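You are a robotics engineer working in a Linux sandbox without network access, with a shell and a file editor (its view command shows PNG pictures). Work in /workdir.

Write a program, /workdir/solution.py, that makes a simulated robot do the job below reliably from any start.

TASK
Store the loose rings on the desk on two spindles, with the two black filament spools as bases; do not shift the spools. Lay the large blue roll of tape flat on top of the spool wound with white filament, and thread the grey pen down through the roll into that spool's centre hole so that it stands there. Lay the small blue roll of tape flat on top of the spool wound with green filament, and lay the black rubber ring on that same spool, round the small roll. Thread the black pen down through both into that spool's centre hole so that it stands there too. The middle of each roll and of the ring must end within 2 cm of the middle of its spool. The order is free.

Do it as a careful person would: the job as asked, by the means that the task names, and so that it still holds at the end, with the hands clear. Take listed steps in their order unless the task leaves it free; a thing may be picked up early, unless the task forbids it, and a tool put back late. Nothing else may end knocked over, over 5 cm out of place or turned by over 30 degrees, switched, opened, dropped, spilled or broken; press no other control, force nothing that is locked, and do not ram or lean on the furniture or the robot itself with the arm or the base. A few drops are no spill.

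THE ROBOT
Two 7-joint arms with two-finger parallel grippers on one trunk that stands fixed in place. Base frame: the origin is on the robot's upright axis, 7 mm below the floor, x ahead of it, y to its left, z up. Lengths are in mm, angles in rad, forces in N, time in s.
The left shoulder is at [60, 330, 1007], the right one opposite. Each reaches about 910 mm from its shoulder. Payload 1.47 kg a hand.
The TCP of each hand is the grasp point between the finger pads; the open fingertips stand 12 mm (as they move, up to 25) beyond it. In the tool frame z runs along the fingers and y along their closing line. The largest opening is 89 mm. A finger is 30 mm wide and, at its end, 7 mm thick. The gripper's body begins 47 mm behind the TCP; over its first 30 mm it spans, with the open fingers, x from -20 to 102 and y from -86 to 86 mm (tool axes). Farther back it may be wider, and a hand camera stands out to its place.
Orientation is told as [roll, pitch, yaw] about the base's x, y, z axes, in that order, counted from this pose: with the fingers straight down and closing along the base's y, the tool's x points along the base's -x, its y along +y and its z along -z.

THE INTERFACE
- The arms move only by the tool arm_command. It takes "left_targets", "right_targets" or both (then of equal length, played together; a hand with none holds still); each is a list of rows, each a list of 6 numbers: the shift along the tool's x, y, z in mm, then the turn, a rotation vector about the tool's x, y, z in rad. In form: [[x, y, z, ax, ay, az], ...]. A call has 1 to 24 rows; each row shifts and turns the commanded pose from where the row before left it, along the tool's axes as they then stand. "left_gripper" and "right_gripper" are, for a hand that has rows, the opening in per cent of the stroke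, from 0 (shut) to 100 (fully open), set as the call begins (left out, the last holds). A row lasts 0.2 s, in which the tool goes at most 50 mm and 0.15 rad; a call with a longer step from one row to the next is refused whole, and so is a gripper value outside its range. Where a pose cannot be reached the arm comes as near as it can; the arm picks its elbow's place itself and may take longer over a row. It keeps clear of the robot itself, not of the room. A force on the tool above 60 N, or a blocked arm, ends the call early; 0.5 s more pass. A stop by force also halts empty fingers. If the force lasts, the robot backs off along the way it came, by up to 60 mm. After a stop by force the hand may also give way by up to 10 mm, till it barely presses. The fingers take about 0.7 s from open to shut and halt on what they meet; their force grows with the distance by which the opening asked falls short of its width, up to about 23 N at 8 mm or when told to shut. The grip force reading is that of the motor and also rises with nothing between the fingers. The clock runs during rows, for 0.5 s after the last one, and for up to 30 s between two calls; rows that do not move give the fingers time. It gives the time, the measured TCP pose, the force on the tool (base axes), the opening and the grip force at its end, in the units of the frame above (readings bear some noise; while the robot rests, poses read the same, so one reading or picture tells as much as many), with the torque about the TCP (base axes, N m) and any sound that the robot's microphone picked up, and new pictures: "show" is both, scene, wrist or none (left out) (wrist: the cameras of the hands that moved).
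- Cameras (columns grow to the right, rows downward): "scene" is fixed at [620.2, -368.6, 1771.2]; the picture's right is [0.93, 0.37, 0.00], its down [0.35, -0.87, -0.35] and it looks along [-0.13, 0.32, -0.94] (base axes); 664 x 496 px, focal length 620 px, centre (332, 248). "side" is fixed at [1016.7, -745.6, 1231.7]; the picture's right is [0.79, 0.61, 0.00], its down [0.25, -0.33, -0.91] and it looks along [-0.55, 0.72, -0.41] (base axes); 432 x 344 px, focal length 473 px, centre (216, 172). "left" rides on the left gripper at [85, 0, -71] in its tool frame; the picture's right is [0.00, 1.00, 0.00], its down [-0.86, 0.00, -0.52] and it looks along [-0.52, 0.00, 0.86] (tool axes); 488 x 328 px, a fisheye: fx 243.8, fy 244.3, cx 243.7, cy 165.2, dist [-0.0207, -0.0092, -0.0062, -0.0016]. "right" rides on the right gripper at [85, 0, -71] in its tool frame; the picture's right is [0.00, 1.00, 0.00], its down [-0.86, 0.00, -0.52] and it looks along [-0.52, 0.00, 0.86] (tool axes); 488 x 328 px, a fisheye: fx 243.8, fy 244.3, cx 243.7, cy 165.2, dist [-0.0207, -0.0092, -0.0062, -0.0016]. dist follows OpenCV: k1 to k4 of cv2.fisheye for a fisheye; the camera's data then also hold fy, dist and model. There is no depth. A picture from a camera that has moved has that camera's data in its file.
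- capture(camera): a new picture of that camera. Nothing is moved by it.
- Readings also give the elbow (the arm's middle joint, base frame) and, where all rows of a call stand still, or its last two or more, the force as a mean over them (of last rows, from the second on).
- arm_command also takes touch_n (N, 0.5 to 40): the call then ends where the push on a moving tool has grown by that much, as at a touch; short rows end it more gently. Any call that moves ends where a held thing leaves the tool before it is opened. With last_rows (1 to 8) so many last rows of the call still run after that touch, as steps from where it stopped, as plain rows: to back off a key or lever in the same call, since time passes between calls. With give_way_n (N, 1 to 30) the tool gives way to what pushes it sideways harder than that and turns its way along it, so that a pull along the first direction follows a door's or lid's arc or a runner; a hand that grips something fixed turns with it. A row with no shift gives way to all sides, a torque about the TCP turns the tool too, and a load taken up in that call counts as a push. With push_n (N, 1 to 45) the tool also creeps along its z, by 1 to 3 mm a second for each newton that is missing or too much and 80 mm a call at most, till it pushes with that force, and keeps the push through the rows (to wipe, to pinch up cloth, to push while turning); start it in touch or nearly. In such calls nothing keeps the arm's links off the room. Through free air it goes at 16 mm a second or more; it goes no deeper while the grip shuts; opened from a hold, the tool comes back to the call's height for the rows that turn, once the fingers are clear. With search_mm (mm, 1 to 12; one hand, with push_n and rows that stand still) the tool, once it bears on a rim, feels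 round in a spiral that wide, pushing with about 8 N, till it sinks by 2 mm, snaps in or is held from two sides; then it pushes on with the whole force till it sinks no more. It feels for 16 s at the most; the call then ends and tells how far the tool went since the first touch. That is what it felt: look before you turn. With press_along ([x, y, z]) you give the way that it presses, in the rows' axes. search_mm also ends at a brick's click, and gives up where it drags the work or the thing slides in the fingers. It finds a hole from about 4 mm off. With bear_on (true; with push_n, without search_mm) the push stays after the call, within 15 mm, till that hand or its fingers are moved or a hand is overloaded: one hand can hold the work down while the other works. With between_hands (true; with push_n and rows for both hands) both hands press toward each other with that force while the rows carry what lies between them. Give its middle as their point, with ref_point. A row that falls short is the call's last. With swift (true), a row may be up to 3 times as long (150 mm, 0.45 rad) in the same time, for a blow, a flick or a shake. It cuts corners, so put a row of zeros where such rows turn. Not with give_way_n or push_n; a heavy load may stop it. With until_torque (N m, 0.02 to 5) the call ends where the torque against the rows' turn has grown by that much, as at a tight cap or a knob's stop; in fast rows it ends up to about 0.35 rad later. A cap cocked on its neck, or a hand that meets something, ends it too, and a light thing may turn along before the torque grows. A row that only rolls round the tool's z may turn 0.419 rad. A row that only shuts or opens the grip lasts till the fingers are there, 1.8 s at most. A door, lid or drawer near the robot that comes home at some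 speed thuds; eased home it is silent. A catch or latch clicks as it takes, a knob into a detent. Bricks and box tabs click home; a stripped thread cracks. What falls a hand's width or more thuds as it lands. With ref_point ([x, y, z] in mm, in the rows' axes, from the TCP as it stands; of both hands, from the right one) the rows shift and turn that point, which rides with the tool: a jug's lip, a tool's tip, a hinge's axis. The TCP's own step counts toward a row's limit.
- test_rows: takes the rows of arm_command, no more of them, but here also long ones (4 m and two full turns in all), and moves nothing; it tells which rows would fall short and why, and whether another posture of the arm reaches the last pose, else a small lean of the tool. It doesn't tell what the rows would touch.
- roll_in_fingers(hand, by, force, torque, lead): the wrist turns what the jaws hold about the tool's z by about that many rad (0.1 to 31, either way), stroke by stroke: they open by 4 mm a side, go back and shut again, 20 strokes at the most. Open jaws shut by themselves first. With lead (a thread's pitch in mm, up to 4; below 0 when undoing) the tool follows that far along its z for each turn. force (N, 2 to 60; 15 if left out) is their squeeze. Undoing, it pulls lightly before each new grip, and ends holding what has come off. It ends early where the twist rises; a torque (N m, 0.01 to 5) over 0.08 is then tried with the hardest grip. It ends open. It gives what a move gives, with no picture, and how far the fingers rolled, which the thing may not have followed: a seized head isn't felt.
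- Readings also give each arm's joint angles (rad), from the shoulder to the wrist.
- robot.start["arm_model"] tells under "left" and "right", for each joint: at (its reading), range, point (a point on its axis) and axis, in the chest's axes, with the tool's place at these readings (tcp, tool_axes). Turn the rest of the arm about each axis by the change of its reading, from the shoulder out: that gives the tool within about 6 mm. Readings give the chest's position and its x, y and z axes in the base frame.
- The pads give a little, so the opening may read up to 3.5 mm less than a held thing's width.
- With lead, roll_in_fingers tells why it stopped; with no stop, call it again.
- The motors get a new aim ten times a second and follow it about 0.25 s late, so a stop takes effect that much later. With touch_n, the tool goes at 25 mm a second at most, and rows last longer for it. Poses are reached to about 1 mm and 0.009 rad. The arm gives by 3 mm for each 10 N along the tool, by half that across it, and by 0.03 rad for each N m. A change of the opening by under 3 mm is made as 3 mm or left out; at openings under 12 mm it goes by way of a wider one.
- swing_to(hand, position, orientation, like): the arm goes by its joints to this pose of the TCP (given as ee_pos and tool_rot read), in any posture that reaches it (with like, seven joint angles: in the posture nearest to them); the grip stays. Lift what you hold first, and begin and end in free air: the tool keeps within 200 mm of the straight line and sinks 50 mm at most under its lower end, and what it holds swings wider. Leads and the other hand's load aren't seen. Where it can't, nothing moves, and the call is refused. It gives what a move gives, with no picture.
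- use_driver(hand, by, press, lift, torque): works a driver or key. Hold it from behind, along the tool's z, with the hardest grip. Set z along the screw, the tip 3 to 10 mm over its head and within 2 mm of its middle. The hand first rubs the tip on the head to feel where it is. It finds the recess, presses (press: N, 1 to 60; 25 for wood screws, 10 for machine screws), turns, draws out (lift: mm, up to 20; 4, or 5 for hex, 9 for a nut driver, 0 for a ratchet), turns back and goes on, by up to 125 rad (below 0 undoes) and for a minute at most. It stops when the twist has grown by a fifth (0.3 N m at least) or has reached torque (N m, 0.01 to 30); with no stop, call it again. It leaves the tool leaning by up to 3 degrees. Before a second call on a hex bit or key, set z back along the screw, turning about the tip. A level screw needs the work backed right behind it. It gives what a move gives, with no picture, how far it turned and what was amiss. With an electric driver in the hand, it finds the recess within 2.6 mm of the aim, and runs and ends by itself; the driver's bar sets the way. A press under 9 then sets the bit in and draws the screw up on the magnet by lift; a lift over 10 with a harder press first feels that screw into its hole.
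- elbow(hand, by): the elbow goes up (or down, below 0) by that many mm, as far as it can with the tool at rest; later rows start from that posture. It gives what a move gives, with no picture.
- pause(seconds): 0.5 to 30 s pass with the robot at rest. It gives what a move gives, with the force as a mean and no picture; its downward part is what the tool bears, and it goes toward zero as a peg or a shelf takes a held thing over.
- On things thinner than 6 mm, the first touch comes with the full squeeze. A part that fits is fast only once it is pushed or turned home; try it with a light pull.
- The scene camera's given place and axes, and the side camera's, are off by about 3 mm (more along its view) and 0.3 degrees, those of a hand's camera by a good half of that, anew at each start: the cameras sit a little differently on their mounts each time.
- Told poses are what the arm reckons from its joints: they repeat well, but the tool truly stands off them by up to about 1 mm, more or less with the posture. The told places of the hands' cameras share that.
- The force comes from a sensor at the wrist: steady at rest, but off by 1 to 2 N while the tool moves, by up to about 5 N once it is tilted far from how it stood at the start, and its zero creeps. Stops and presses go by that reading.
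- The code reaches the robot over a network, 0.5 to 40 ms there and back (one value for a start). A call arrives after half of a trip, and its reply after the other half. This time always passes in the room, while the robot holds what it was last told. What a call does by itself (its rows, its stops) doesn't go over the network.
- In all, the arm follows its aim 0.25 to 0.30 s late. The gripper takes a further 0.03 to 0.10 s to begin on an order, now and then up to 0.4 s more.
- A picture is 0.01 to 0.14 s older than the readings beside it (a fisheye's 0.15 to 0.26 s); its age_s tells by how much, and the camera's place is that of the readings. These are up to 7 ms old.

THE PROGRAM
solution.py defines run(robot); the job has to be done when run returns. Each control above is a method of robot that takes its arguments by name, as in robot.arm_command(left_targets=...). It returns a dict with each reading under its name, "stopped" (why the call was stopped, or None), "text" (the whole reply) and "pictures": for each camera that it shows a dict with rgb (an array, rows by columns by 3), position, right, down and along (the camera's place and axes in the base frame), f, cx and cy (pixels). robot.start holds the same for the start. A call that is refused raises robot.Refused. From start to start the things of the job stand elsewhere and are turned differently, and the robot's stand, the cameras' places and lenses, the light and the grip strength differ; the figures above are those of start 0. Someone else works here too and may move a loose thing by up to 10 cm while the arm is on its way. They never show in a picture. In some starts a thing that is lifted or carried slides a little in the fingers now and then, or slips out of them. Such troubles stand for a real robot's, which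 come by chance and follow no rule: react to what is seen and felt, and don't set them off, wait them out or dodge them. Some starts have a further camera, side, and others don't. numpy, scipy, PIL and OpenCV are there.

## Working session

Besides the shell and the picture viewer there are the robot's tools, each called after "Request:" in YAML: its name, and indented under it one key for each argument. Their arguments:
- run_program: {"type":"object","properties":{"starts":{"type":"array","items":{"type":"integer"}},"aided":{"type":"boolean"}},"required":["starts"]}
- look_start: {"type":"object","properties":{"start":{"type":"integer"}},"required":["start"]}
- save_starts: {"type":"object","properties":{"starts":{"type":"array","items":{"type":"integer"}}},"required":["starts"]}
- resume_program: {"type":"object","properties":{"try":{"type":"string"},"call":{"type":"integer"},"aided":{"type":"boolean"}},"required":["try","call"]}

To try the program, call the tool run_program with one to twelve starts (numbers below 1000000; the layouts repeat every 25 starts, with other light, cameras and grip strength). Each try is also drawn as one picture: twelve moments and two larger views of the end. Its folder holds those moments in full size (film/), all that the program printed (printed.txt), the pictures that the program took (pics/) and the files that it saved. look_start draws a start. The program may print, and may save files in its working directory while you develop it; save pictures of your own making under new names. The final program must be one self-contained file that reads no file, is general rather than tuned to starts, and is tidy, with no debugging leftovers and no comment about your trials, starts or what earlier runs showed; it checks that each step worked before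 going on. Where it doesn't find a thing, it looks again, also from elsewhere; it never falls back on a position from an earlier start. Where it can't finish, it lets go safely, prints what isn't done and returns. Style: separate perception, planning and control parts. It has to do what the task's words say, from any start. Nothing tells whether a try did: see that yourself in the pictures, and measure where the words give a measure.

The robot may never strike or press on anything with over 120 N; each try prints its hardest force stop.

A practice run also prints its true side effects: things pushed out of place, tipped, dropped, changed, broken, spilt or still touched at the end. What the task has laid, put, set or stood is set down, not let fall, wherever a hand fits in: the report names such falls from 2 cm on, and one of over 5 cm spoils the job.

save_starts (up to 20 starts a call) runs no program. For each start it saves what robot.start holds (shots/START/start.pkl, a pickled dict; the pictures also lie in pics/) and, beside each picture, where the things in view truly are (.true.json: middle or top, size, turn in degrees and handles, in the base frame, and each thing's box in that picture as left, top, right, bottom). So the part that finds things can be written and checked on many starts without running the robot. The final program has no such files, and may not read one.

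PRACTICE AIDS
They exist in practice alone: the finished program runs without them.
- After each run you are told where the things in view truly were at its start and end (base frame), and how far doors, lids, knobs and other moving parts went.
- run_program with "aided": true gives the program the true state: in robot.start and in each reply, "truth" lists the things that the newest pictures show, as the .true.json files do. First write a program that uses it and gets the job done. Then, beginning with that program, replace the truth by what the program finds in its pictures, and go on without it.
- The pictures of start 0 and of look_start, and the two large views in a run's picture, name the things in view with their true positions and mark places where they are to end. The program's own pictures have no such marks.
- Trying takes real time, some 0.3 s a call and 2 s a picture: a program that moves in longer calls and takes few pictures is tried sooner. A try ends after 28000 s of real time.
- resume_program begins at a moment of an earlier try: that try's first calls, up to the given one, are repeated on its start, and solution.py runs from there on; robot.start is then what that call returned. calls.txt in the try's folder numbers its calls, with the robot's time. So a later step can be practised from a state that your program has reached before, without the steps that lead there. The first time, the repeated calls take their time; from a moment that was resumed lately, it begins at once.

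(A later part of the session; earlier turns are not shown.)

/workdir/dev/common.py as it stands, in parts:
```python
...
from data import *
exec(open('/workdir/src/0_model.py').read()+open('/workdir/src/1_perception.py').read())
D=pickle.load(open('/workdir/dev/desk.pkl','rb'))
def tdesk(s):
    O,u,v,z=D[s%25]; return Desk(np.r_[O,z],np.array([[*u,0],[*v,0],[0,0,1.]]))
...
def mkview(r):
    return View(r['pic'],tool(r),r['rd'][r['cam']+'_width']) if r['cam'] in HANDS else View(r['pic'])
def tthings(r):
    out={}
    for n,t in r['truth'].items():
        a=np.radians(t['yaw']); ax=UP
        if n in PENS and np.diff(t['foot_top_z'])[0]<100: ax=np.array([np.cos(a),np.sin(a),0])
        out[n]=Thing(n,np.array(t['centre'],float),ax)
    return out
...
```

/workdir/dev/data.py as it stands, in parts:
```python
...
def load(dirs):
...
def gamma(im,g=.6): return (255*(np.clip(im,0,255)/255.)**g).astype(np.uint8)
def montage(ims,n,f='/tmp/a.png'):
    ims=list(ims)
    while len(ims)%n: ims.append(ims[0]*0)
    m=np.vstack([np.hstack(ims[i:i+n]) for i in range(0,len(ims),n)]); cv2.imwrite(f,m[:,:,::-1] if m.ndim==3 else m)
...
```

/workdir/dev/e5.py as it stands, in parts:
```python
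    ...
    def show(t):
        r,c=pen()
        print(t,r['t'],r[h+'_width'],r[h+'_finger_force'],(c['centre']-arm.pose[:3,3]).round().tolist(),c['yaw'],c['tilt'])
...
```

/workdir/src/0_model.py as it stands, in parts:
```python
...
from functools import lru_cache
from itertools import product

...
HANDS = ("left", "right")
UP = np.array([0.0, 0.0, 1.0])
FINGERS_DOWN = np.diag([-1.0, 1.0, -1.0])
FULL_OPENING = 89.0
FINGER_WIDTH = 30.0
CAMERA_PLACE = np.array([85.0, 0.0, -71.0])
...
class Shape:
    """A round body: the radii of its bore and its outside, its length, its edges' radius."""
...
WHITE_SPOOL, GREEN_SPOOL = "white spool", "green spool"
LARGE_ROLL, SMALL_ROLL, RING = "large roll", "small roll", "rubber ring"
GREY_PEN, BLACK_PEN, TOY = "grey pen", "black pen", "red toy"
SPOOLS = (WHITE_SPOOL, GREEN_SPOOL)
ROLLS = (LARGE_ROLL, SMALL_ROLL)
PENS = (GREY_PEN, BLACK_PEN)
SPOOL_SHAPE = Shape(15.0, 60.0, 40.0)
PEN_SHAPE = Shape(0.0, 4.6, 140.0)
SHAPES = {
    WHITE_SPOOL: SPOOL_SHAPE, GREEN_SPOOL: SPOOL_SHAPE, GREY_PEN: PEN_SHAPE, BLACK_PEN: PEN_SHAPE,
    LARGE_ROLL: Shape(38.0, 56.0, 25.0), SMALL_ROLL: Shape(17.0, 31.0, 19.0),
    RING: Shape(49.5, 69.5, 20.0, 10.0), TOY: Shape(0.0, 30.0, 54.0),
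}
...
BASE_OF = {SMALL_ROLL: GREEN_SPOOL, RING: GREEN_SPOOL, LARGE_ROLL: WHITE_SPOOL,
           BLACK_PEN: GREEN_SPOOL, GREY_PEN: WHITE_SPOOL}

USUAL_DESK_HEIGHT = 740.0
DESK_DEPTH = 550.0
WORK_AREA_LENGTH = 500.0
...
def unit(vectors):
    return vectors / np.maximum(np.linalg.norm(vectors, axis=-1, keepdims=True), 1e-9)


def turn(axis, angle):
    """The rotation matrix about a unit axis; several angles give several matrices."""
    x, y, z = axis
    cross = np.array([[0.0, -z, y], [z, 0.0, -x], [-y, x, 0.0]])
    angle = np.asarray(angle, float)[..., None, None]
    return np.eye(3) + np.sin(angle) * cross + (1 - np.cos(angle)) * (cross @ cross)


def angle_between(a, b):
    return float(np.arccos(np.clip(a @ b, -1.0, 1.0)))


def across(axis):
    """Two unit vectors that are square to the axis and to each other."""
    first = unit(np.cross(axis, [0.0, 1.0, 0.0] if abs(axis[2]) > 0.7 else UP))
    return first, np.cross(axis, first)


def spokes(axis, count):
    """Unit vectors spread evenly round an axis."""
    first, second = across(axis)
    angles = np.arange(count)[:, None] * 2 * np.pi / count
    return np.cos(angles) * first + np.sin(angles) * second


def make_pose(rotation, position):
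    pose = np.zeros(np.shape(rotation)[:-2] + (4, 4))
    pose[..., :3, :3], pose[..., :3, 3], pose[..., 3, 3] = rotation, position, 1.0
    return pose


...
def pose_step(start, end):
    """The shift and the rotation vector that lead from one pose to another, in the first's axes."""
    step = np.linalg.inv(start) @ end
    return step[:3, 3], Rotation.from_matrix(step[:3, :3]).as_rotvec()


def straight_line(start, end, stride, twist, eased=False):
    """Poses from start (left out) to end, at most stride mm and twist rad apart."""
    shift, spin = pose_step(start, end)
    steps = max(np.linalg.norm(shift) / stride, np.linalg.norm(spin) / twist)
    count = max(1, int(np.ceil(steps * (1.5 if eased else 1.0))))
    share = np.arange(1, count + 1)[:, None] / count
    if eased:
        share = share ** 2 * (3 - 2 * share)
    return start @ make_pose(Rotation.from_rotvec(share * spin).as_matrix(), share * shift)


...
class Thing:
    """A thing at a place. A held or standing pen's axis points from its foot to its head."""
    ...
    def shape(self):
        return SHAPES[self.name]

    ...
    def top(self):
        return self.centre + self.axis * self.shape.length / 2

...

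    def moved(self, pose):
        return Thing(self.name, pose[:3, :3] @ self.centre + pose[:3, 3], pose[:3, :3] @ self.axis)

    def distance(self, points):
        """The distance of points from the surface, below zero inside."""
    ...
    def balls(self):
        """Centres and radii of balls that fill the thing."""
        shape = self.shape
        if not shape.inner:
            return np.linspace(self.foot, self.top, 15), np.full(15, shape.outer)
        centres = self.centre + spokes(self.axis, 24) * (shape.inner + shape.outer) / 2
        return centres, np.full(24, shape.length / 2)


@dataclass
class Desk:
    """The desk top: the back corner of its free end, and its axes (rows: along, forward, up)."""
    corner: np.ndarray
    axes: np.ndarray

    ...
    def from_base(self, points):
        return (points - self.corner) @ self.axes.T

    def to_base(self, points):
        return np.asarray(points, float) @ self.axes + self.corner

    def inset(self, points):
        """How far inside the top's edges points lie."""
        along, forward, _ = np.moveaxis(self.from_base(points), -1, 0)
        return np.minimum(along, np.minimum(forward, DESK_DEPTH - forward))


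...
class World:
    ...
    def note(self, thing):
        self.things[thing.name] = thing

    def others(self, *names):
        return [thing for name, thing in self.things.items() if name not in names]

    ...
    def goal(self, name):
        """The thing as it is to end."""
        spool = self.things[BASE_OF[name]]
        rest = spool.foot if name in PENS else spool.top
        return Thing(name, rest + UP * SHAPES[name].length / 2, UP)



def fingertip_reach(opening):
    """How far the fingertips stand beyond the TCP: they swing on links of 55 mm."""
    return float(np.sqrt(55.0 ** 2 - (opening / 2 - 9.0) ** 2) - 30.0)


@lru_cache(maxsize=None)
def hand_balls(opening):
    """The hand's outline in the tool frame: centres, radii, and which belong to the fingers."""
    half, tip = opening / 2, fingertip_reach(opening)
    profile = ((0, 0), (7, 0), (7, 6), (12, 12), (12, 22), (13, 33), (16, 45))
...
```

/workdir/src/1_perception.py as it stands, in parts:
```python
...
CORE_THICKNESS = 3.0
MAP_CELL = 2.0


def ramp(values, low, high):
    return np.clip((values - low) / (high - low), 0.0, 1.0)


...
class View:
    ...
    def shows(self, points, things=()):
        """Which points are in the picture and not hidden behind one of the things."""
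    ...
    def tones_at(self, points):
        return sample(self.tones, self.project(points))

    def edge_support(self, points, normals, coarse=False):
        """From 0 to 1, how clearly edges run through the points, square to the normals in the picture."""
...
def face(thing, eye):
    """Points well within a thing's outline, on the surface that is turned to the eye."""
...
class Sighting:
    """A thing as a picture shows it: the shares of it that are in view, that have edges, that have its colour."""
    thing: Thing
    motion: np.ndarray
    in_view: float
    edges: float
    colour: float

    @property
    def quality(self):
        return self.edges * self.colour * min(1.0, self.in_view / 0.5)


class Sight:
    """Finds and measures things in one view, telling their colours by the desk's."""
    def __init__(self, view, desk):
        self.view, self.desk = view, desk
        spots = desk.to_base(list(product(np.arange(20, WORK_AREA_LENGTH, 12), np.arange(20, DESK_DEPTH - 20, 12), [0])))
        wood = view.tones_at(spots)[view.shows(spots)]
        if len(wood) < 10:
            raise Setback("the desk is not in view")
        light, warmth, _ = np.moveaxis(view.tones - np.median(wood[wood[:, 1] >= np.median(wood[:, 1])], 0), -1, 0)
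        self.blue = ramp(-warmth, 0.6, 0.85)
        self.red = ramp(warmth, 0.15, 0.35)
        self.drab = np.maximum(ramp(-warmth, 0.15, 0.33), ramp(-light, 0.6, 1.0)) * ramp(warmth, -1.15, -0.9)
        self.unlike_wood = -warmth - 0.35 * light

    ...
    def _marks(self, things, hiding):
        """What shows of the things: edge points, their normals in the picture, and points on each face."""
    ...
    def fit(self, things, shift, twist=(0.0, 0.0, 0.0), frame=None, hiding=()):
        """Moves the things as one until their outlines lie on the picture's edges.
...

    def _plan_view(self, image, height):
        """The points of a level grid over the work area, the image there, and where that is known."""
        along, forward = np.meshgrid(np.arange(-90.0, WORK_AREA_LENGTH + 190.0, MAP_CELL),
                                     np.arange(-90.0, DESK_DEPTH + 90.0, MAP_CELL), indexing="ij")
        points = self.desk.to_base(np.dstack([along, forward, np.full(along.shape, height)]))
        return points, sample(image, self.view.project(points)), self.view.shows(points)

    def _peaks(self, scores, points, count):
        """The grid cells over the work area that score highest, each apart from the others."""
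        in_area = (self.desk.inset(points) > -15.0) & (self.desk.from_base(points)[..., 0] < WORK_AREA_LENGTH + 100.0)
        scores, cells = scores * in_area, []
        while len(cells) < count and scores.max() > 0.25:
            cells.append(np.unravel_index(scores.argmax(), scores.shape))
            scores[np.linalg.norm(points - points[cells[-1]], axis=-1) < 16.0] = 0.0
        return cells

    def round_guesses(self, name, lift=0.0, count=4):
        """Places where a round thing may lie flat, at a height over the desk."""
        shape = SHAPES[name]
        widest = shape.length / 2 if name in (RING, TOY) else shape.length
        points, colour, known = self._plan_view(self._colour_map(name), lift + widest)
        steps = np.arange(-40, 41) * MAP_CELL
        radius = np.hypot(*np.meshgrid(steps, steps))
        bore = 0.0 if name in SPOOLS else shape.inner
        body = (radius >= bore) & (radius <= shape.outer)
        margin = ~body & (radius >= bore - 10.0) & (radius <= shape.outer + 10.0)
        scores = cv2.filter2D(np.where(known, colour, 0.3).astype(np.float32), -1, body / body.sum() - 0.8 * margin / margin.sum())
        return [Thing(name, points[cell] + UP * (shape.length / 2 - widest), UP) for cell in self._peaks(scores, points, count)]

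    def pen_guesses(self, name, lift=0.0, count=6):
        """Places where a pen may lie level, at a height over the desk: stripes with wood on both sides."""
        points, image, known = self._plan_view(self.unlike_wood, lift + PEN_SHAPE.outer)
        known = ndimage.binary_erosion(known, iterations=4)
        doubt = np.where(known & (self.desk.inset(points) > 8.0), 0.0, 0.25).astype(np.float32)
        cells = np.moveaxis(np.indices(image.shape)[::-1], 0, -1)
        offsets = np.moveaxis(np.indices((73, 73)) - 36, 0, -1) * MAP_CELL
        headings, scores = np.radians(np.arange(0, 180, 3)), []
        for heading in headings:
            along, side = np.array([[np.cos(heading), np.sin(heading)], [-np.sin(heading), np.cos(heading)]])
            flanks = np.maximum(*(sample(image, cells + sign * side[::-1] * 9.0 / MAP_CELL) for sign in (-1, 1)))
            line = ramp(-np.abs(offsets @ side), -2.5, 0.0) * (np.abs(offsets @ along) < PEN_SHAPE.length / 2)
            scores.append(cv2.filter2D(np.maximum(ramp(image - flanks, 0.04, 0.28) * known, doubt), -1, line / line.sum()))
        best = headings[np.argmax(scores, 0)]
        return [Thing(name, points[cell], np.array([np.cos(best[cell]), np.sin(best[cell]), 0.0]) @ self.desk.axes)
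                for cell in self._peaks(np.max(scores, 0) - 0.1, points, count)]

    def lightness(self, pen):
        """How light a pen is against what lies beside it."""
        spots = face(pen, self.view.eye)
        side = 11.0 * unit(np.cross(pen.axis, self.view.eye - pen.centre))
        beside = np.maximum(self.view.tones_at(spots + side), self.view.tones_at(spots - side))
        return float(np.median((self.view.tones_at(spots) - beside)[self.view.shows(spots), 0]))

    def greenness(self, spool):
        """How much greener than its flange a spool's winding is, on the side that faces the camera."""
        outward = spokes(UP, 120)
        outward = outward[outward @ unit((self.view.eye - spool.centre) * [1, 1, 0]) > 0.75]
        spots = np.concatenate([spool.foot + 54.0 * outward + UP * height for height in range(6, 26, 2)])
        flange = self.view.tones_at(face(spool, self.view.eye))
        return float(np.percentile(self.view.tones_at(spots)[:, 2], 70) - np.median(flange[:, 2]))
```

View /workdir/start0/pics/000_scene.png

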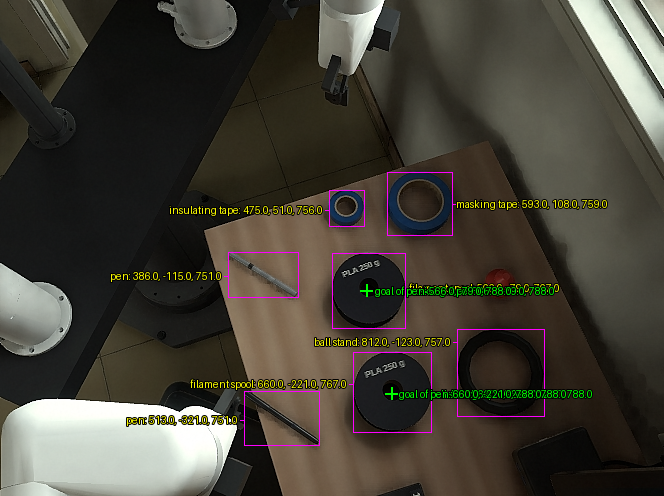

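```bash
cd /workdir && cat > dev/t_wood.py <<'E'
exec(open('/workdir/dev/common.py').read())
R=pickle.load(open('/workdir/dev/set1.pkl','rb'))
for s in (0,5):
  for r in R:
    if r['s']!=s or r['cam'] not in HANDS: continue
    v=mkview(r); desk=tdesk(s)
    spots = desk.to_base(list(product(np.arange(20, 1100, 12), np.arange(20, DESK_DEPTH - 20, 12), [0])))
    u=desk.from_base(spots)[:,0]; o=[]
    for m in (u<500,u<1e9):
        w=v.tones_at(spots[m])[v.shows(spots[m])]
        o.append((len(w),np.median(w[w[:,1]>=np.median(w[:,1])],0).round(2).tolist() if len(w) else None))
    print(s,r['cam'][0],r['tag'][:14],*['%d %s'%(n,' '.join('%.2f'%x for x in t) if t else '') for n,t in o],sep=' | ')
E
OMP_NUM_THREADS=1 python3 dev/t_wood.py
```

```text
0 | r | spool:white sp | 1503 4.12 0.45 -0.05 | 2897 4.06 0.47 -0.06
0 | r | spool:green sp | 1139 3.96 0.46 -0.06 | 2753 3.97 0.46 -0.06
0 | r | look:rubber ri | 570 3.81 0.51 -0.05 | 1675 3.96 0.45 -0.06
0 | r | gripped:rubber | 330 3.68 0.49 -0.05 | 627 3.76 0.45 -0.06
0 | r | lifted:rubber  | 450 3.80 0.50 -0.05 | 1153 4.01 0.45 -0.06
0 | r | hover:rubber r | 526 4.10 0.42 -0.06 | 964 3.98 0.41 -0.05
0 | r | placed:rubber  | 736 4.00 0.47 -0.06 | 1639 3.95 0.47 -0.05
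0 | r | look:small rol | 981 4.06 0.46 -0.06 | 981 4.06 0.46 -0.06
0 | r | gripped:small  | 290 3.97 0.43 -0.05 | 290 3.97 0.43 -0.05
0 | r | lifted:small r | 721 3.90 0.50 -0.05 | 721 3.90 0.50 -0.05
0 | r | hover:small ro | 597 4.31 0.42 -0.06 | 1074 4.10 0.48 -0.06
0 | r | placed:small r | 777 4.26 0.43 -0.06 | 1810 3.99 0.48 -0.06
0 | r | look:large rol | 950 4.02 0.47 -0.06 | 950 4.02 0.47 -0.06
0 | r | gripped:large  | 417 3.95 0.47 -0.05 | 417 3.95 0.47 -0.05
0 | r | lifted:large r | 719 4.09 0.47 -0.05 | 719 4.09 0.47 -0.05
0 | r | hover:large ro | 770 4.09 0.47 -0.06 | 893 4.05 0.47 -0.06
0 | r | placed:large r | 1239 3.90 0.50 -0.06 | 1708 3.84 0.49 -0.06
0 | l | look:black pen | 980 4.35 0.33 -0.03 | 1053 4.37 0.33 -0.03
0 | l | gripped:black  | 383 4.49 0.30 -0.03 | 398 4.49 0.30 -0.03
0 | l | lifted:black p | 1359 3.89 0.39 -0.04 | 1887 3.95 0.39 -0.04
0 | l | hover:black pe | 299 4.30 0.32 -0.04 | 2308 4.03 0.36 -0.04
0 | l | placed:black p | 458 4.26 0.35 -0.04 | 2554 4.03 0.36 -0.04
0 | l | look:grey pen | 774 4.48 0.34 -0.04 | 774 4.48 0.34 -0.04
0 | l | gripped:grey p | 420 4.73 0.30 -0.03 | 420 4.73 0.30 -0.03
0 | l | lost:grey pen | 978 4.33 0.35 -0.03 | 1001 4.34 0.34 -0.03
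0 | l | look:grey pen | 737 4.53 0.34 -0.03 | 737 4.53 0.34 -0.03
0 | l | gripped:grey p | 400 4.72 0.30 -0.03 | 400 4.72 0.30 -0.03
0 | l | lifted:grey pe | 1308 3.88 0.37 -0.04 | 1448 3.91 0.36 -0.04
0 | l | hover:grey pen | 1072 4.05 0.40 -0.04 | 2754 3.95 0.39 -0.04
0 | l | placed:grey pe | 1271 4.02 0.39 -0.04 | 3175 3.95 0.39 -0.04
5 | r | spool:white sp | 1472 4.09 0.47 -0.00 | 2896 4.05 0.46 -0.00
5 | r | spool:green sp | 993 4.01 0.48 -0.00 | 2730 3.95 0.47 -0.00
5 | r | look:rubber ri | 885 4.07 0.46 -0.00 | 1375 4.02 0.46 -0.00
5 | r | gripped:rubber | 399 3.97 0.46 -0.00 | 454 3.97 0.46 -0.00
5 | r | lifted:rubber  | 717 3.99 0.47 -0.00 | 1001 3.93 0.46 -0.00
5 | r | hover:rubber r | 235 4.19 0.43 -0.01 | 499 4.16 0.44 -0.01
5 | r | placed:rubber  | 303 4.13 0.45 -0.01 | 1019 4.08 0.47 -0.01
5 | r | look:small rol | 857 4.25 0.44 -0.01 | 862 4.25 0.44 -0.01
5 | r | gripped:small  | 244 4.15 0.45 -0.01 | 244 4.15 0.45 -0.01
5 | r | lifted:small r | 517 4.28 0.44 -0.01 | 517 4.28 0.44 -0.01
5 | r | hover:small ro | 610 4.30 0.43 -0.01 | 642 4.28 0.44 -0.01
5 | r | placed:small r | 889 4.39 0.43 -0.01 | 928 4.38 0.43 -0.01
5 | l | look:large rol | 815 4.22 0.42 0.01 | 815 4.22 0.42 0.01
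5 | l | gripped:large  | 337 4.13 0.39 0.02 | 337 4.13 0.39 0.02
5 | l | lifted:large r | 600 4.25 0.39 0.01 | 600 4.25 0.39 0.01
5 | l | hover:large ro | 756 4.24 0.40 0.01 | 913 4.20 0.41 0.01
5 | l | placed:large r | 1174 4.26 0.43 0.01 | 1980 4.22 0.42 0.02
5 | r | look:black pen | 834 4.18 0.47 -0.01 | 963 4.15 0.48 -0.00
5 | r | gripped:black  | 341 4.23 0.45 -0.01 | 341 4.23 0.45 -0.01
5 | r | lifted:black p | 1120 4.02 0.48 -0.00 | 1362 3.98 0.49 -0.00
5 | r | hover:black pe | 0  | 1602 4.18 0.41 -0.01
5 | r | placed:black p | 88 4.06 0.48 -0.00 | 1976 4.03 0.43 -0.01
5 | r | look:grey pen | 783 4.44 0.44 -0.01 | 783 4.44 0.44 -0.01
5 | r | gripped:grey p | 440 4.37 0.44 -0.01 | 440 4.37 0.44 -0.01
5 | r | lifted:grey pe | 1325 4.23 0.46 -0.00 | 1448 4.22 0.46 -0.01
5 | r | hover:grey pen | 991 4.00 0.49 -0.00 | 3117 3.98 0.46 -0.00
5 | r | placed:grey pe | 1195 4.09 0.48 -0.00 | 3321 4.06 0.46 -0.00
```

```bash
cd /workdir && sed -i 's/np.arange(20, WORK_AREA_LENGTH, 12), np.arange(20, DESK_DEPTH - 20, 12)/np.arange(20, 1100, 12), np.arange(20, DESK_DEPTH - 20, 12)/' src/1_perception.py && OMP_NUM_THREADS=1 python3 dev/t_wrist.py | grep -v '^bad' ; cat > dev/t_light.py <<'E'
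exec(open('/workdir/dev/common.py').read())
R=pickle.load(open('/workdir/dev/set1.pkl','rb'))
ims=[]
for r in R:
    if r['tag']=='survey':
        T=tthings(r); S=Sight(mkview(r),tdesk(r['s']))
        print(r['s'],[round(S.lightness(S.fit([T[n]],(5,5,0),(0,0,.02)).thing),2) for n in PENS],[round(S.greenness(S.fit([T[n]],(5,5,0)).thing),2) for n in SPOOLS])
    if r['tag'] in('hover:black pen','hover:grey pen','placed:black pen','placed:grey pen') and r['s'] in (0,5,7): ims.append(gamma(r['pic']['rgb']))
montage(ims[:12],4,'/tmp/b.png')
E
OMP_NUM_THREADS=1 python3 dev/t_light.py
```

```text
spool:white spool      exy 2.9/4.1 ez -1.6±1.3 view 1.39 edges 0.98/0.97 col 1.00 neg 0.74 x 0.03..0.07
spool:green spool      exy 2.9/5.5 ez -1.8±1.8 view 1.39 edges 0.96/0.87 col 1.00 neg 0.91 x 0.37..0.57
look:rubber ring       exy 2.3/4.0 ez -1.6±1.7 view 0.98 edges 1.00/0.93 col 1.00 neg 0.29 x 0.00..0.00
gripped:rubber ring    exy 6.8/17.6 ez -3.3±2.1 view 0.70 edges 0.77/0.48 col 1.00 neg 0.75 x 0.00..0.00
hover:rubber ring      exy 5.5/10.4 ez -3.5±1.8 view 0.70 edges 0.65/0.44 col 0.97 neg 0.44 x 0.00..0.00
placed:rubber ring     exy 4.1/19.2 ez -1.4±1.7 view 0.96 edges 0.73/0.47 col 0.99 neg 0.45 x 0.00..0.00
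look:small roll        exy 2.8/5.0 ez 0.2±1.1 view 1.14 edges 1.00/1.00 col 1.00 neg 0.09 x 0.00..0.00
gripped:small roll     exy 2.7/4.9 ez 0.4±1.4 view 0.38 edges 0.99/0.36 col 0.00 neg 0.96 x 0.00..0.00
hover:small roll       exy 2.6/4.0 ez 0.7±1.8 view 0.89 edges 0.98/0.91 col 0.91 neg 0.33 x 0.00..0.00
placed:small roll      exy 2.8/4.6 ez 1.5±1.1 view 1.14 edges 1.00/0.97 col 1.00 neg 0.15 x 0.00..0.00
look:large roll        exy 2.1/3.7 ez 0.0±1.0 view 1.24 edges 0.99/0.96 col 1.00 neg 0.23 x 0.00..0.00
gripped:large roll     exy 2.0/4.2 ez -0.3±1.8 view 0.87 edges 0.95/0.90 col 0.95 neg 0.30 x 0.00..0.00
hover:large roll       exy 2.1/3.9 ez 0.0±1.8 view 0.88 edges 0.97/0.89 col 1.00 neg 0.79 x 0.00..0.00
placed:large roll      exy 2.1/4.2 ez 0.7±1.3 view 1.24 edges 1.00/0.96 col 1.00 neg 0.29 x 0.00..0.00
look:black pen         exy 2.6/5.0 ez -0.7±0.9 view 1.00 edges 0.98/0.92 col 0.99 neg 0.68 x -1.00..-0.69
gripped:black pen      exy 2.4/4.0 ez 0.5±1.3 view 0.65 edges 0.97/0.84 col 1.00 neg 1.00 x -1.15..-0.76
hover:black pen        exy 4.3/15.8 ez -1.0±1.7 view 0.63 edges 0.79/0.44 col 1.00 neg 0.89 x -1.36..0.23
placed:black pen       exy 8.1/26.3 ez -2.0±1.5 view 0.57 edges 0.69/0.00 col 0.59 neg 0.49 x -0.80..-0.02
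look:grey pen          exy 2.5/5.1 ez -0.4±0.9 view 0.49 edges 0.95/0.82 col 0.90 neg 0.98 x -0.25..0.40
gripped:grey pen       exy 2.6/6.9 ez 0.5±1.8 view 0.29 edges 0.96/0.75 col 1.00 neg 0.99 x -0.27..0.84
hover:grey pen         exy 3.2/10.5 ez 0.2±1.7 view 0.68 edges 0.79/0.68 col 0.99 neg 0.71 x -0.38..0.38
placed:grey pen        exy 7.1/12.3 ez -0.7±1.7 view 0.69 edges 0.70/0.56 col 0.95 neg 0.83 x -0.02..0.32
0 [0.05, -0.9] [0.01, 0.0]
4 [-0.19, -0.58] [0.01, -0.0]
1 [-0.07, -0.66] [0.01, 0.01]
11 [-0.1, -1.14] [-0.01, 0.39]
12 [-0.02, -0.69] [0.01, 0.17]
13 [-0.22, -1.06] [0.0, 0.01]
2 [-0.25, -1.02] [-0.01, 0.0]
3 [0.09, -0.76] [0.0, 0.29]
5 [0.05, -0.73] [0.03, 0.38]
7 [-0.29, -0.76] [0.01, 0.02]Traceback (most recent call last):
  File "/workdir/dev/t_light.py", line 9, in <module>
    montage(ims[:12],4,'/tmp/b.png')
    ~~~~~~~^^^^^^^^^^^^^^^^^^^^^^^^^
  File "/workdir/dev/data.py", line 27, in montage
    m=np.vstack([np.hstack(ims[i:i+n]) for i in range(0,len(ims),n)]); cv2.imwrite(f,m[:,:,::-1] if m.ndim==3 else m)
                 ~~~~~~~~~^^^^^^^^^^^^
    return _nx.concatenate(arrs, 1, dtype=dtype, casting=casting)
           ~~~~~~~~~~~~~~~^^^^^^^^^^^^^^^^^^^^^^^^^^^^^^^^^^^^^^^
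ValueError: all the input array dimensions except for the concatenation axis must match exactly, but along dimension 0, the array at index 0 has size 328 and the array at index 1 has size 344
```

View /tmp/b.png

```text
The path /tmp/b.png does not exist. Please provide a valid path.
```

```bash
cd /workdir && cat > /tmp/m.py <<'E'
exec(open('/workdir/dev/common.py').read())
R=pickle.load(open('/workdir/dev/set1.pkl','rb'))
ims=[]
for r in R:
    if r['cam'] in HANDS and r['tag'] in('hover:black pen','hover:grey pen','placed:black pen','placed:rubber ring') and r['s'] in (0,5,7): ims.append(gamma(r['pic']['rgb']))
montage(ims[:12],4,'/tmp/b.png')
E
python3 /tmp/m.py
```

```text
(no output)
```

View /tmp/b.png

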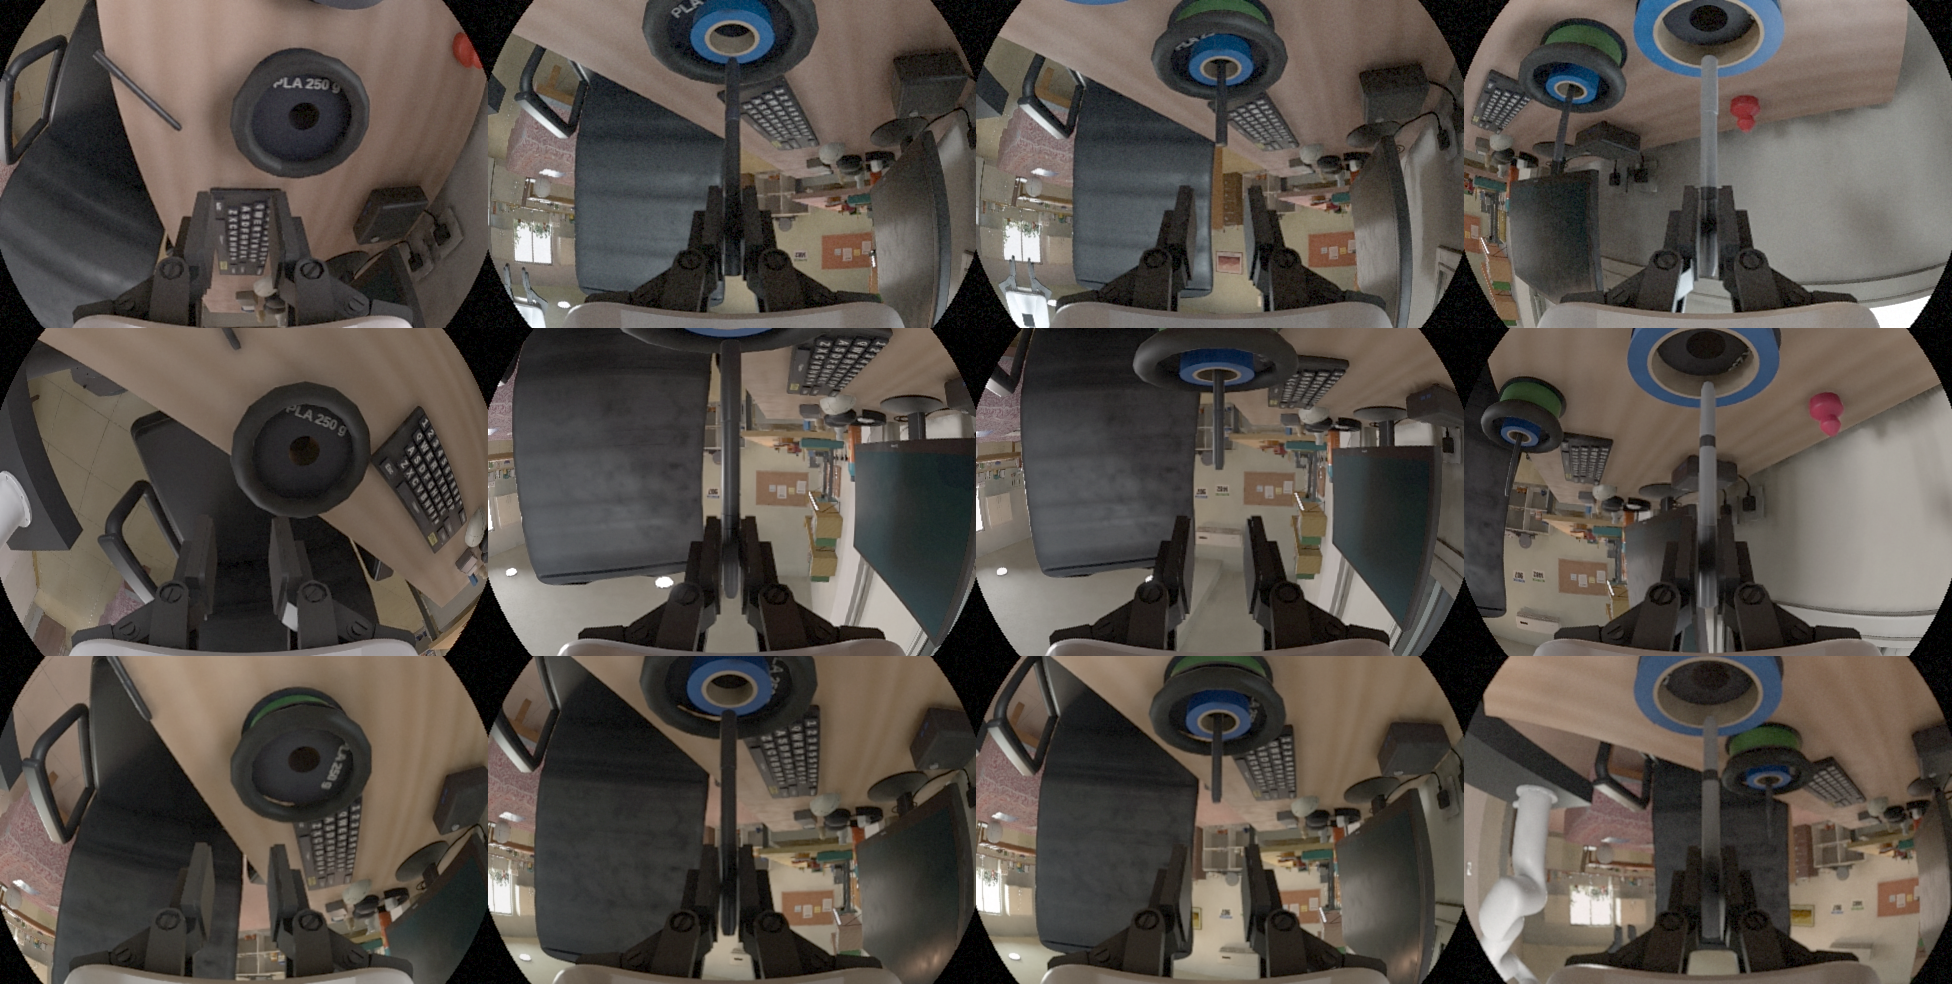

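```bash
cd /workdir && cat > /tmp/m.py <<'E'
exec(open('/workdir/dev/common.py').read())
R=pickle.load(open('/workdir/dev/set1.pkl','rb'))
def scan(n,tags,shapes):
    P=[]
    for r in R:
        if r['cam'] in HANDS and r['tag'] in tags:
            T=tthings(r); P.append((r,T,Sight(mkview(r),tdesk(r['s']))))
    for sh in shapes:
        SHAPES[n]=sh; o=[]
        for r,T,S in P[:10]:
            f=S.fit([T[n]],(3,3,2)); p,nn,_=S._marks([f.thing],[]); o.append([S.view.edge_support(p,nn).mean(),f.edges,*(f.thing.centre-T[n].centre)])
        o=np.array(o); print(sh,o[:,:2].mean(0).round(3),'ez %.1f'%o[:,4].mean(),'exy %.1f'%np.hypot(o[:,2],o[:,3]).mean())
scan(RING,['look:rubber ring'],[Shape(c-t,c+t,2*t,t) for c in (58.5,59.5) for t in (9,9.3,9.6,10)])
scan(WHITE_SPOOL,['spool:white spool'],[Shape(i,o,l) for i,o,l in ((15,60,40),(14,60,40),(13,60,40),(16,60,40),(15,59.5,40),(15,60,39),(15,60,41))])
E
OMP_NUM_THREADS=1 python3 /tmp/m.py
```

```text
Shape(inner=49.5, outer=67.5, length=18, rounding=9) [0.608 0.989] ez 1.3 exy 3.2
Shape(inner=49.2, outer=67.8, length=18.6, rounding=9.3) [0.612 0.989] ez 1.2 exy 3.1
Shape(inner=48.9, outer=68.1, length=19.2, rounding=9.6) [0.607 0.987] ez 1.0 exy 3.1
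Shape(inner=48.5, outer=68.5, length=20, rounding=10) [0.581 0.978] ez 0.8 exy 3.0
Shape(inner=50.5, outer=68.5, length=18, rounding=9) [0.601 0.984] ez -1.4 exy 2.2
Shape(inner=50.2, outer=68.8, length=18.6, rounding=9.3) [0.612 0.989] ez -1.5 exy 2.2
Shape(inner=49.9, outer=69.1, length=19.2, rounding=9.6) [0.611 0.989] ez -1.6 exy 2.2
Shape(inner=49.5, outer=69.5, length=20, rounding=10) [0.594 0.986] ez -1.9 exy 2.2
Shape(inner=15, outer=60, length=40, rounding=0.0) [0.647 0.982] ez -1.3 exy 2.9
Shape(inner=14, outer=60, length=40, rounding=0.0) [0.617 0.978] ez -0.8 exy 2.9
Shape(inner=13, outer=60, length=40, rounding=0.0) [0.548 0.913] ez -0.6 exy 2.8
Shape(inner=16, outer=60, length=40, rounding=0.0) [0.644 0.983] ez -1.6 exy 2.9
Shape(inner=15, outer=59.5, length=40, rounding=0.0) [0.649 0.984] ez -0.3 exy 2.8
Shape(inner=15, outer=60, length=39, rounding=0.0) [0.649 0.981] ez -0.7 exy 2.8
Shape(inner=15, outer=60, length=41, rounding=0.0) [0.644 0.983] ez -1.8 exy 2.9
```

```bash
cd /workdir && cat dev/e7.py; cat dev/par.json; grep -h -i -m3 "left the tool" runs/01[01]_*/printed.txt | head -3; python3 - <<'E'
import pickle
L=pickle.load(open('/workdir/runs/005_start0/log.pkl','rb'))
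print({r.get('stopped') for n,t,k,r in L})
print([k for k in L[0][3].keys()])
E
```

```text
def run(robot):
    import json
    P=json.load(open('/workdir/dev/par.json')); h=P['h']; arm=Arm(robot,h); rng=np.random.default_rng(1)
    last=lambda:[x for x in robot.log if 't' in x[3]][-1][3]
    def st():
        r=last(); c=[t for t in r['truth'] if t['name']=='ball stand'][0]
        sp=min([t for t in r['truth'] if t['name']=='filament spool'],key=lambda t:np.linalg.norm(np.subtract(t['centre'],c['centre'])))
        return np.array([*c['centre'],c['yaw'],c['tilt'],*sp['centre'],sp['yaw']])
    def ch(a,b):
        d=(b-a)[[0,1,3,4,5,6,8]]; return str(d.astype(int).tolist()).replace(' ','') if np.abs(d).max()>1 else '.'
    arm.glide(shifted(arm.aim,UP*P['up'])); zh=arm.aim[2,3]; zc=None
    for i in range(P['n']):
        M=P['modes'][i%len(P['modes'])]
        s=st(); R=turn(UP,np.radians(P['turn'])); e=unit(s[:2]-arm.aim[:2,3]); tg=s[:2] if P.get('desk') else s[5:7]+e*M.get('off',0)
        goal=make_pose(R@arm.aim[:3,:3],np.r_[tg,0]+R@(arm.aim[:3,3]-np.r_[s[:2],0])); goal[2,3]=zh; arm.glide(goal)
        a=st()
        if zc is None: arm.feel(shifted(goal,-UP*14),1,2.5); zc=arm.aim[2,3]
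        else: arm.glide(shifted(goal,UP*(zc+M.get('dz',0)-zh)),stride=M.get('stride',3))
        b=st(); out=[ch(a,b)]
        for o in M['open']:
            arm._command([STILL_ROW]*3,**{h+'_gripper':o/.89}); c=st(); out+=[str(arm.opening),ch(b,c)]; b=c
        d=b; print(i,i%len(P['modes']),(d[:2]-d[5:7]).astype(int),*out)
        if d[4]>5: break
        arm.aim[2,3]=arm.pose[2,3]
        y=arm.aim[:3,1]*np.sign(arm.aim[:2,1]@(d[:2]-arm.aim[:2,3])); p=arm.aim.copy(); p[:2,3]=d[:2]-58.5*y[:2]; p[2,3]=zc+P.get('regrip',0)
        arm.glide(p); arm._command([STILL_ROW]*2,**{h+'_gripper':M.get('ask',0)/.89}); e=st()
        if ch(d,e)!='.': print('    regrip',ch(d,e))
        arm.glide(shifted(p,UP*6)); zh=zc+6
{"h":"right","ask":[24,30,22,30,21,30,20,30,19,30,17,0,30]}
{None, "stopped in row 8 (left hand): the force on the tool changed by as much as was asked; the commanded pose now lies on the row's line, as far along as the tool got", "stopped in row 7 (right hand): the force on the tool changed by as much as was asked; the commanded pose now lies on the row's line, as far along as the tool got", "stopped in row 9 (left hand): the force on the tool changed by as much as was asked; the commanded pose now lies on the row's line, as far along as the tool got", "stopped in row 9 (right hand): the force on the tool changed by as much as was asked; the commanded pose now lies on the row's line, as far along as the tool got", 'stopped in row 6 (left hand): the held thing left the tool; the commanded pose is now the measured one', "stopped in row 5 (right hand): the force on the tool changed by as much as was asked; the commanded pose now lies on the row's line, as far along as the tool got"}
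['stopped', 'text', 't', 'left_ee_pos', 'left_tool_rot', 'left_ft_force', 'left_torque', 'left_width', 'left_finger_force', 'left_joint angles', 'left_elbow', 'right_ee_pos', 'right_tool_rot', 'right_ft_force', 'right_torque', 'right_width', 'right_finger_force', 'right_joint angles', 'right_elbow', 'chest position', 'chest axes', 'truth', 'pictures', 'arm_model']
```

```bash
cd /workdir && python3 - <<'E'
import re
def sub(path, old, new):
    s=open(path).read(); assert s.count(old)==1,(path,old,s.count(old)); open(path,'w').write(s.replace(old,new))
M,P,L,C=['src/'+x for x in('0_model.py','1_perception.py','2_planning.py','3_control.py')]
# ---------------- model
sub(M,'from itertools import product','from itertools import chain, product')
sub(M,'UP = np.array([0.0, 0.0, 1.0])\n','UP = np.array([0.0, 0.0, 1.0])\nLEVEL = np.array([1.0, 1.0, 0.0])\nTCP = np.zeros(3)\n')
sub(M,'Shape(15.0, 60.0, 40.0)','Shape(15.5, 59.5, 40.0)')
sub(M,'Shape(49.5, 69.5, 20.0, 10.0)','Shape(49.4, 68.6, 19.2, 9.6)')
sub(M,'''def across(axis):''','''def least_turn(a, b):
    """The smallest rotation that lays one axis along another, whichever way they point."""
    b = b if a @ b >= 0 else -b
    return turn(unit(np.cross(a, b)), angle_between(a, b))


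def level_distance(a, b):
    return np.linalg.norm((a - b) * LEVEL, axis=-1)


def across(axis):''')
sub(M,'''def straight_line(start, end, stride, twist, eased=False):
    """Poses from start (left out) to end, at most stride mm and twist rad apart."""
    shift, spin = pose_step(start, end)
''','''def straight_line(start, end, stride, twist, pivot=TCP, eased=False):
    """Poses from start (left out) to end, in steps of at most stride mm of the pivot and twist rad."""
    to_pivot, from_pivot = make_pose(np.eye(3), pivot), make_pose(np.eye(3), -pivot)
    shift, spin = pose_step(start @ to_pivot, end @ to_pivot)
''')
sub(M,'return start @ make_pose(Rotation.from_rotvec(share * spin).as_matrix(), share * shift)','return start @ to_pivot @ make_pose(Rotation.from_rotvec(share * spin).as_matrix(), share * shift) @ from_pivot')
sub(M,'''    def moved(self, pose):''','''    @property
    def is_upright_pen(self):
        return self.name in PENS and self.tilt < 0.65

    def moved(self, pose):''')
sub(M,'''        return centres, np.full(24, shape.length / 2)
''','''        return centres, np.full(24, shape.length / 2)

    def takes_place_of(self, other):
        return (other.distance(self.balls()[0]) < 6.0).mean() > 0.4

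    def rests_on(self, spool):
        return level_distance(self.centre, spool.centre) < spool.shape.outer and self.centre[2] > spool.top[2]
''')
sub(M,'''        return Thing(name, rest + UP * SHAPES[name].length / 2, UP)


''','''        return Thing(name, rest + UP * SHAPES[name].length / 2, UP)

    def stack(self, spool):
        """A spool and what is on it."""
        return [self.things[spool], *(thing for thing in self.others(spool) if thing.rests_on(self.things[spool]))]

    def is_stored(self, name):
        thing, spool = self.things[name], self.things[BASE_OF[name]]
        if name in PENS:
            return thing.is_upright_pen and thing.distance(spool.top) < spool.shape.inner
        return thing.rests_on(spool) and thing.tilt < 0.1 and level_distance(thing.centre, spool.centre) < CENTRED

''')
sub(M,'''USUAL_DESK_HEIGHT''','''CENTRED = 15.0

USUAL_DESK_HEIGHT''')
sub(M,'GREY_PEN: WHITE_SPOOL}\n\nCENTRED','GREY_PEN: WHITE_SPOOL}\nCENTRED')
# ---------------- perception
sub(P,'MAP_CELL = 2.0\n','MAP_CELL = 2.0\nFAINT, FAIR, SURE = 0.45, 0.68, 0.88\n')
sub(P,'return self.edges * self.colour * min(1.0, self.in_view / 0.5)','return self.edges * ramp(self.colour, -0.2, 0.6) * min(1.0, self.in_view / 0.4)')
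sub(P,'light, warmth, _ = np.moveaxis','light, warmth, green = np.moveaxis')
sub(P,'ramp(warmth, 0.15, 0.35)','ramp(warmth / 2 - green, 0.25, 0.45)')
sub(P,'''    def _plan_view(self, image, height):''','''    def refit(self, things, leeway, hiding):
        """Fits things that rest where they are thought to, give or take the leeway."""
        thing = things[0]
        if thing.is_upright_pen:
            mouth = make_pose(np.eye(3), thing.foot + thing.axis * SPOOL_SHAPE.length)
            return self.fit(things, (4.0, 4.0, 1.0), (0.15, 0.15, 0.0), mouth, hiding)
        sighting = self.fit(things, (leeway, leeway, 1.5), (0.0, 0.0, 0.008 * leeway * (thing.name in PENS)), None, hiding)
        settling = make_pose(np.eye(3), UP * (thing.centre - sighting.thing.centre))
        return replace(sighting, thing=sighting.thing.moved(settling), motion=settling @ sighting.motion)

    def search(self, name, known):
        """Sightings of what may be a thing that lies on the desk, clear of the known ones."""
        guesses = self._pen_guesses(name) if name in PENS else self._round_guesses(name)
        sightings = [self.refit([guess], 3.0, known) for guess in guesses if not any(map(guess.takes_place_of, known))]
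        return [sighting for sighting in sightings if not any(map(sighting.thing.takes_place_of, known))]

    def toy(self):
        return next(iter(self._round_guesses(TOY)), None)

    def _plan_view(self, image, height):''')
s=open(P).read(); a=s.index('    def _peaks('); b=s.index('    def round_guesses')
s=s[:a]+'''    def _peaks(self, scores, points, count):
        """The grid cells over the work area that score highest, each higher than those round it."""
        in_area = (self.desk.inset(points) > -8.0) & (self.desk.from_base(points)[..., 0] < WORK_AREA_LENGTH + 60.0)
        scores = ndimage.gaussian_filter(scores, 0.7) * in_area
        cells = np.argwhere((scores > 0.25) & (scores == ndimage.maximum_filter(scores, 11)))
        return sorted(map(tuple, cells), key=lambda cell: -scores[cell])[:count]

'''+s[b:]
s=s.replace('def round_guesses','def _round_guesses').replace('def pen_guesses(self, name, lift=0.0, count=6)','def _pen_guesses(self, name, lift=0.0, count=8)')
s=s.replace('''        doubt = np.where(known & (self.desk.inset(points) > 8.0), 0.0, 0.25).astype(np.float32)''','''        known &= self.desk.from_base(points)[..., 1] > 6.0
        doubt = np.where(known & (self.desk.inset(points) > 8.0), 0.0, 0.25).astype(np.float32)''')
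a=s.index('    def lightness(')
s=s[:a]+'''    def lightness(self, pen):
        """How light a pen is against the desk beside it."""
        spots = face(pen, self.view.eye)
        side = 11.0 * unit(np.cross(pen.axis, self.view.eye - pen.centre))
        beside = np.maximum(self.view.tones_at(spots + side), self.view.tones_at(spots - side))
        return float(np.percentile((self.view.tones_at(spots) - beside)[self.view.shows(spots), 0], 40))

    def greenness(self, spool):
        """How much greener than its flange a spool's winding is, on the side that faces the camera."""
        outward = spokes(UP, 120)
        outward = outward[outward @ unit((self.view.eye - spool.centre) * LEVEL) > 0.75]
        spots = np.concatenate([spool.foot + 54.0 * outward + UP * height for height in range(6, 26, 2)])
        flange = self.view.tones_at(face(spool, self.view.eye))
        return float(np.percentile(self.view.tones_at(spots)[:, 2], 70) - np.median(flange[:, 2]))


class Tracker:
    """Keeps the world up to date with what the pictures show."""

    def __init__(self, world):
        self.world = world
        self.shades = {}

    def confirm(self, sight, name, leeway=3.0):
        """Measures a thing where it is thought to be. Tells whether it is there."""
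        thing = self.world.things[name]
        sighting = sight.refit([thing], leeway, self.world.others(name))
        black_on_black = name not in ROLLS and any(thing.rests_on(self.world.things[spool]) for spool in SPOOLS)
        if sighting.quality < (FAINT if black_on_black else FAIR):
            return False
        self.world.note(sighting.thing)
        return True

    def confirm_stack(self, sight, spool, leeway=3.0, held=()):
        """Measures a spool together with the rings on it. Tells how well they were seen."""
        stack = [thing for thing in self.world.stack(spool) if thing.name not in PENS]
        sighting = sight.refit(stack, leeway, [*self.world.others(*(thing.name for thing in stack)), *held])
        if sighting.quality > FAIR:
            for thing in stack:
                self.world.note(thing.moved(sighting.motion))
        return sighting

    def confirm_neighbours(self, sight, name):
        """Measures the loose things that lie near a thing."""
        centre = self.world.things[name].centre
        for thing in self.world.others(name, TOY, *SPOOLS):
            if thing.distance(centre) < 130.0 and not self.world.is_stored(thing.name):
                self.confirm(sight, thing.name, 5.0)

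    def locate(self, sight, name):
        """Finds a thing, where it was or elsewhere in view. Tells whether it did."""
        known = self.world.others(name)
        sightings = [sight.refit([self.world.things[name]], 6.0, known)] if name in self.world.things else []
        if not sightings or sightings[0].quality < SURE:
            sightings += sight.search(name, known)
        best = max(sightings, key=lambda sighting: sighting.quality, default=None)
        if best is None or best.quality < FAIR:
            return False
        self.world.note(best.thing)
        if name in PENS and not best.thing.is_upright_pen:
            self._tell_apart(name, sight.lightness(best.thing), BLACK_PEN, GREY_PEN)
        return True

    def _tell_apart(self, name, shade, lesser, greater):
        """Notes the shade of one of two like things, and swaps their names if it has to."""
        shades, things = self.shades, self.world.things
        if name in shades:
            return
        shades[name] = shade
        if lesser in shades and greater in shades and shades[lesser] > shades[greater]:
            things[lesser], things[greater] = replace(things[greater], name=lesser), replace(things[lesser], name=greater)
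'''
open(P,'w').write(s)
E
```

```text
(no output)
```

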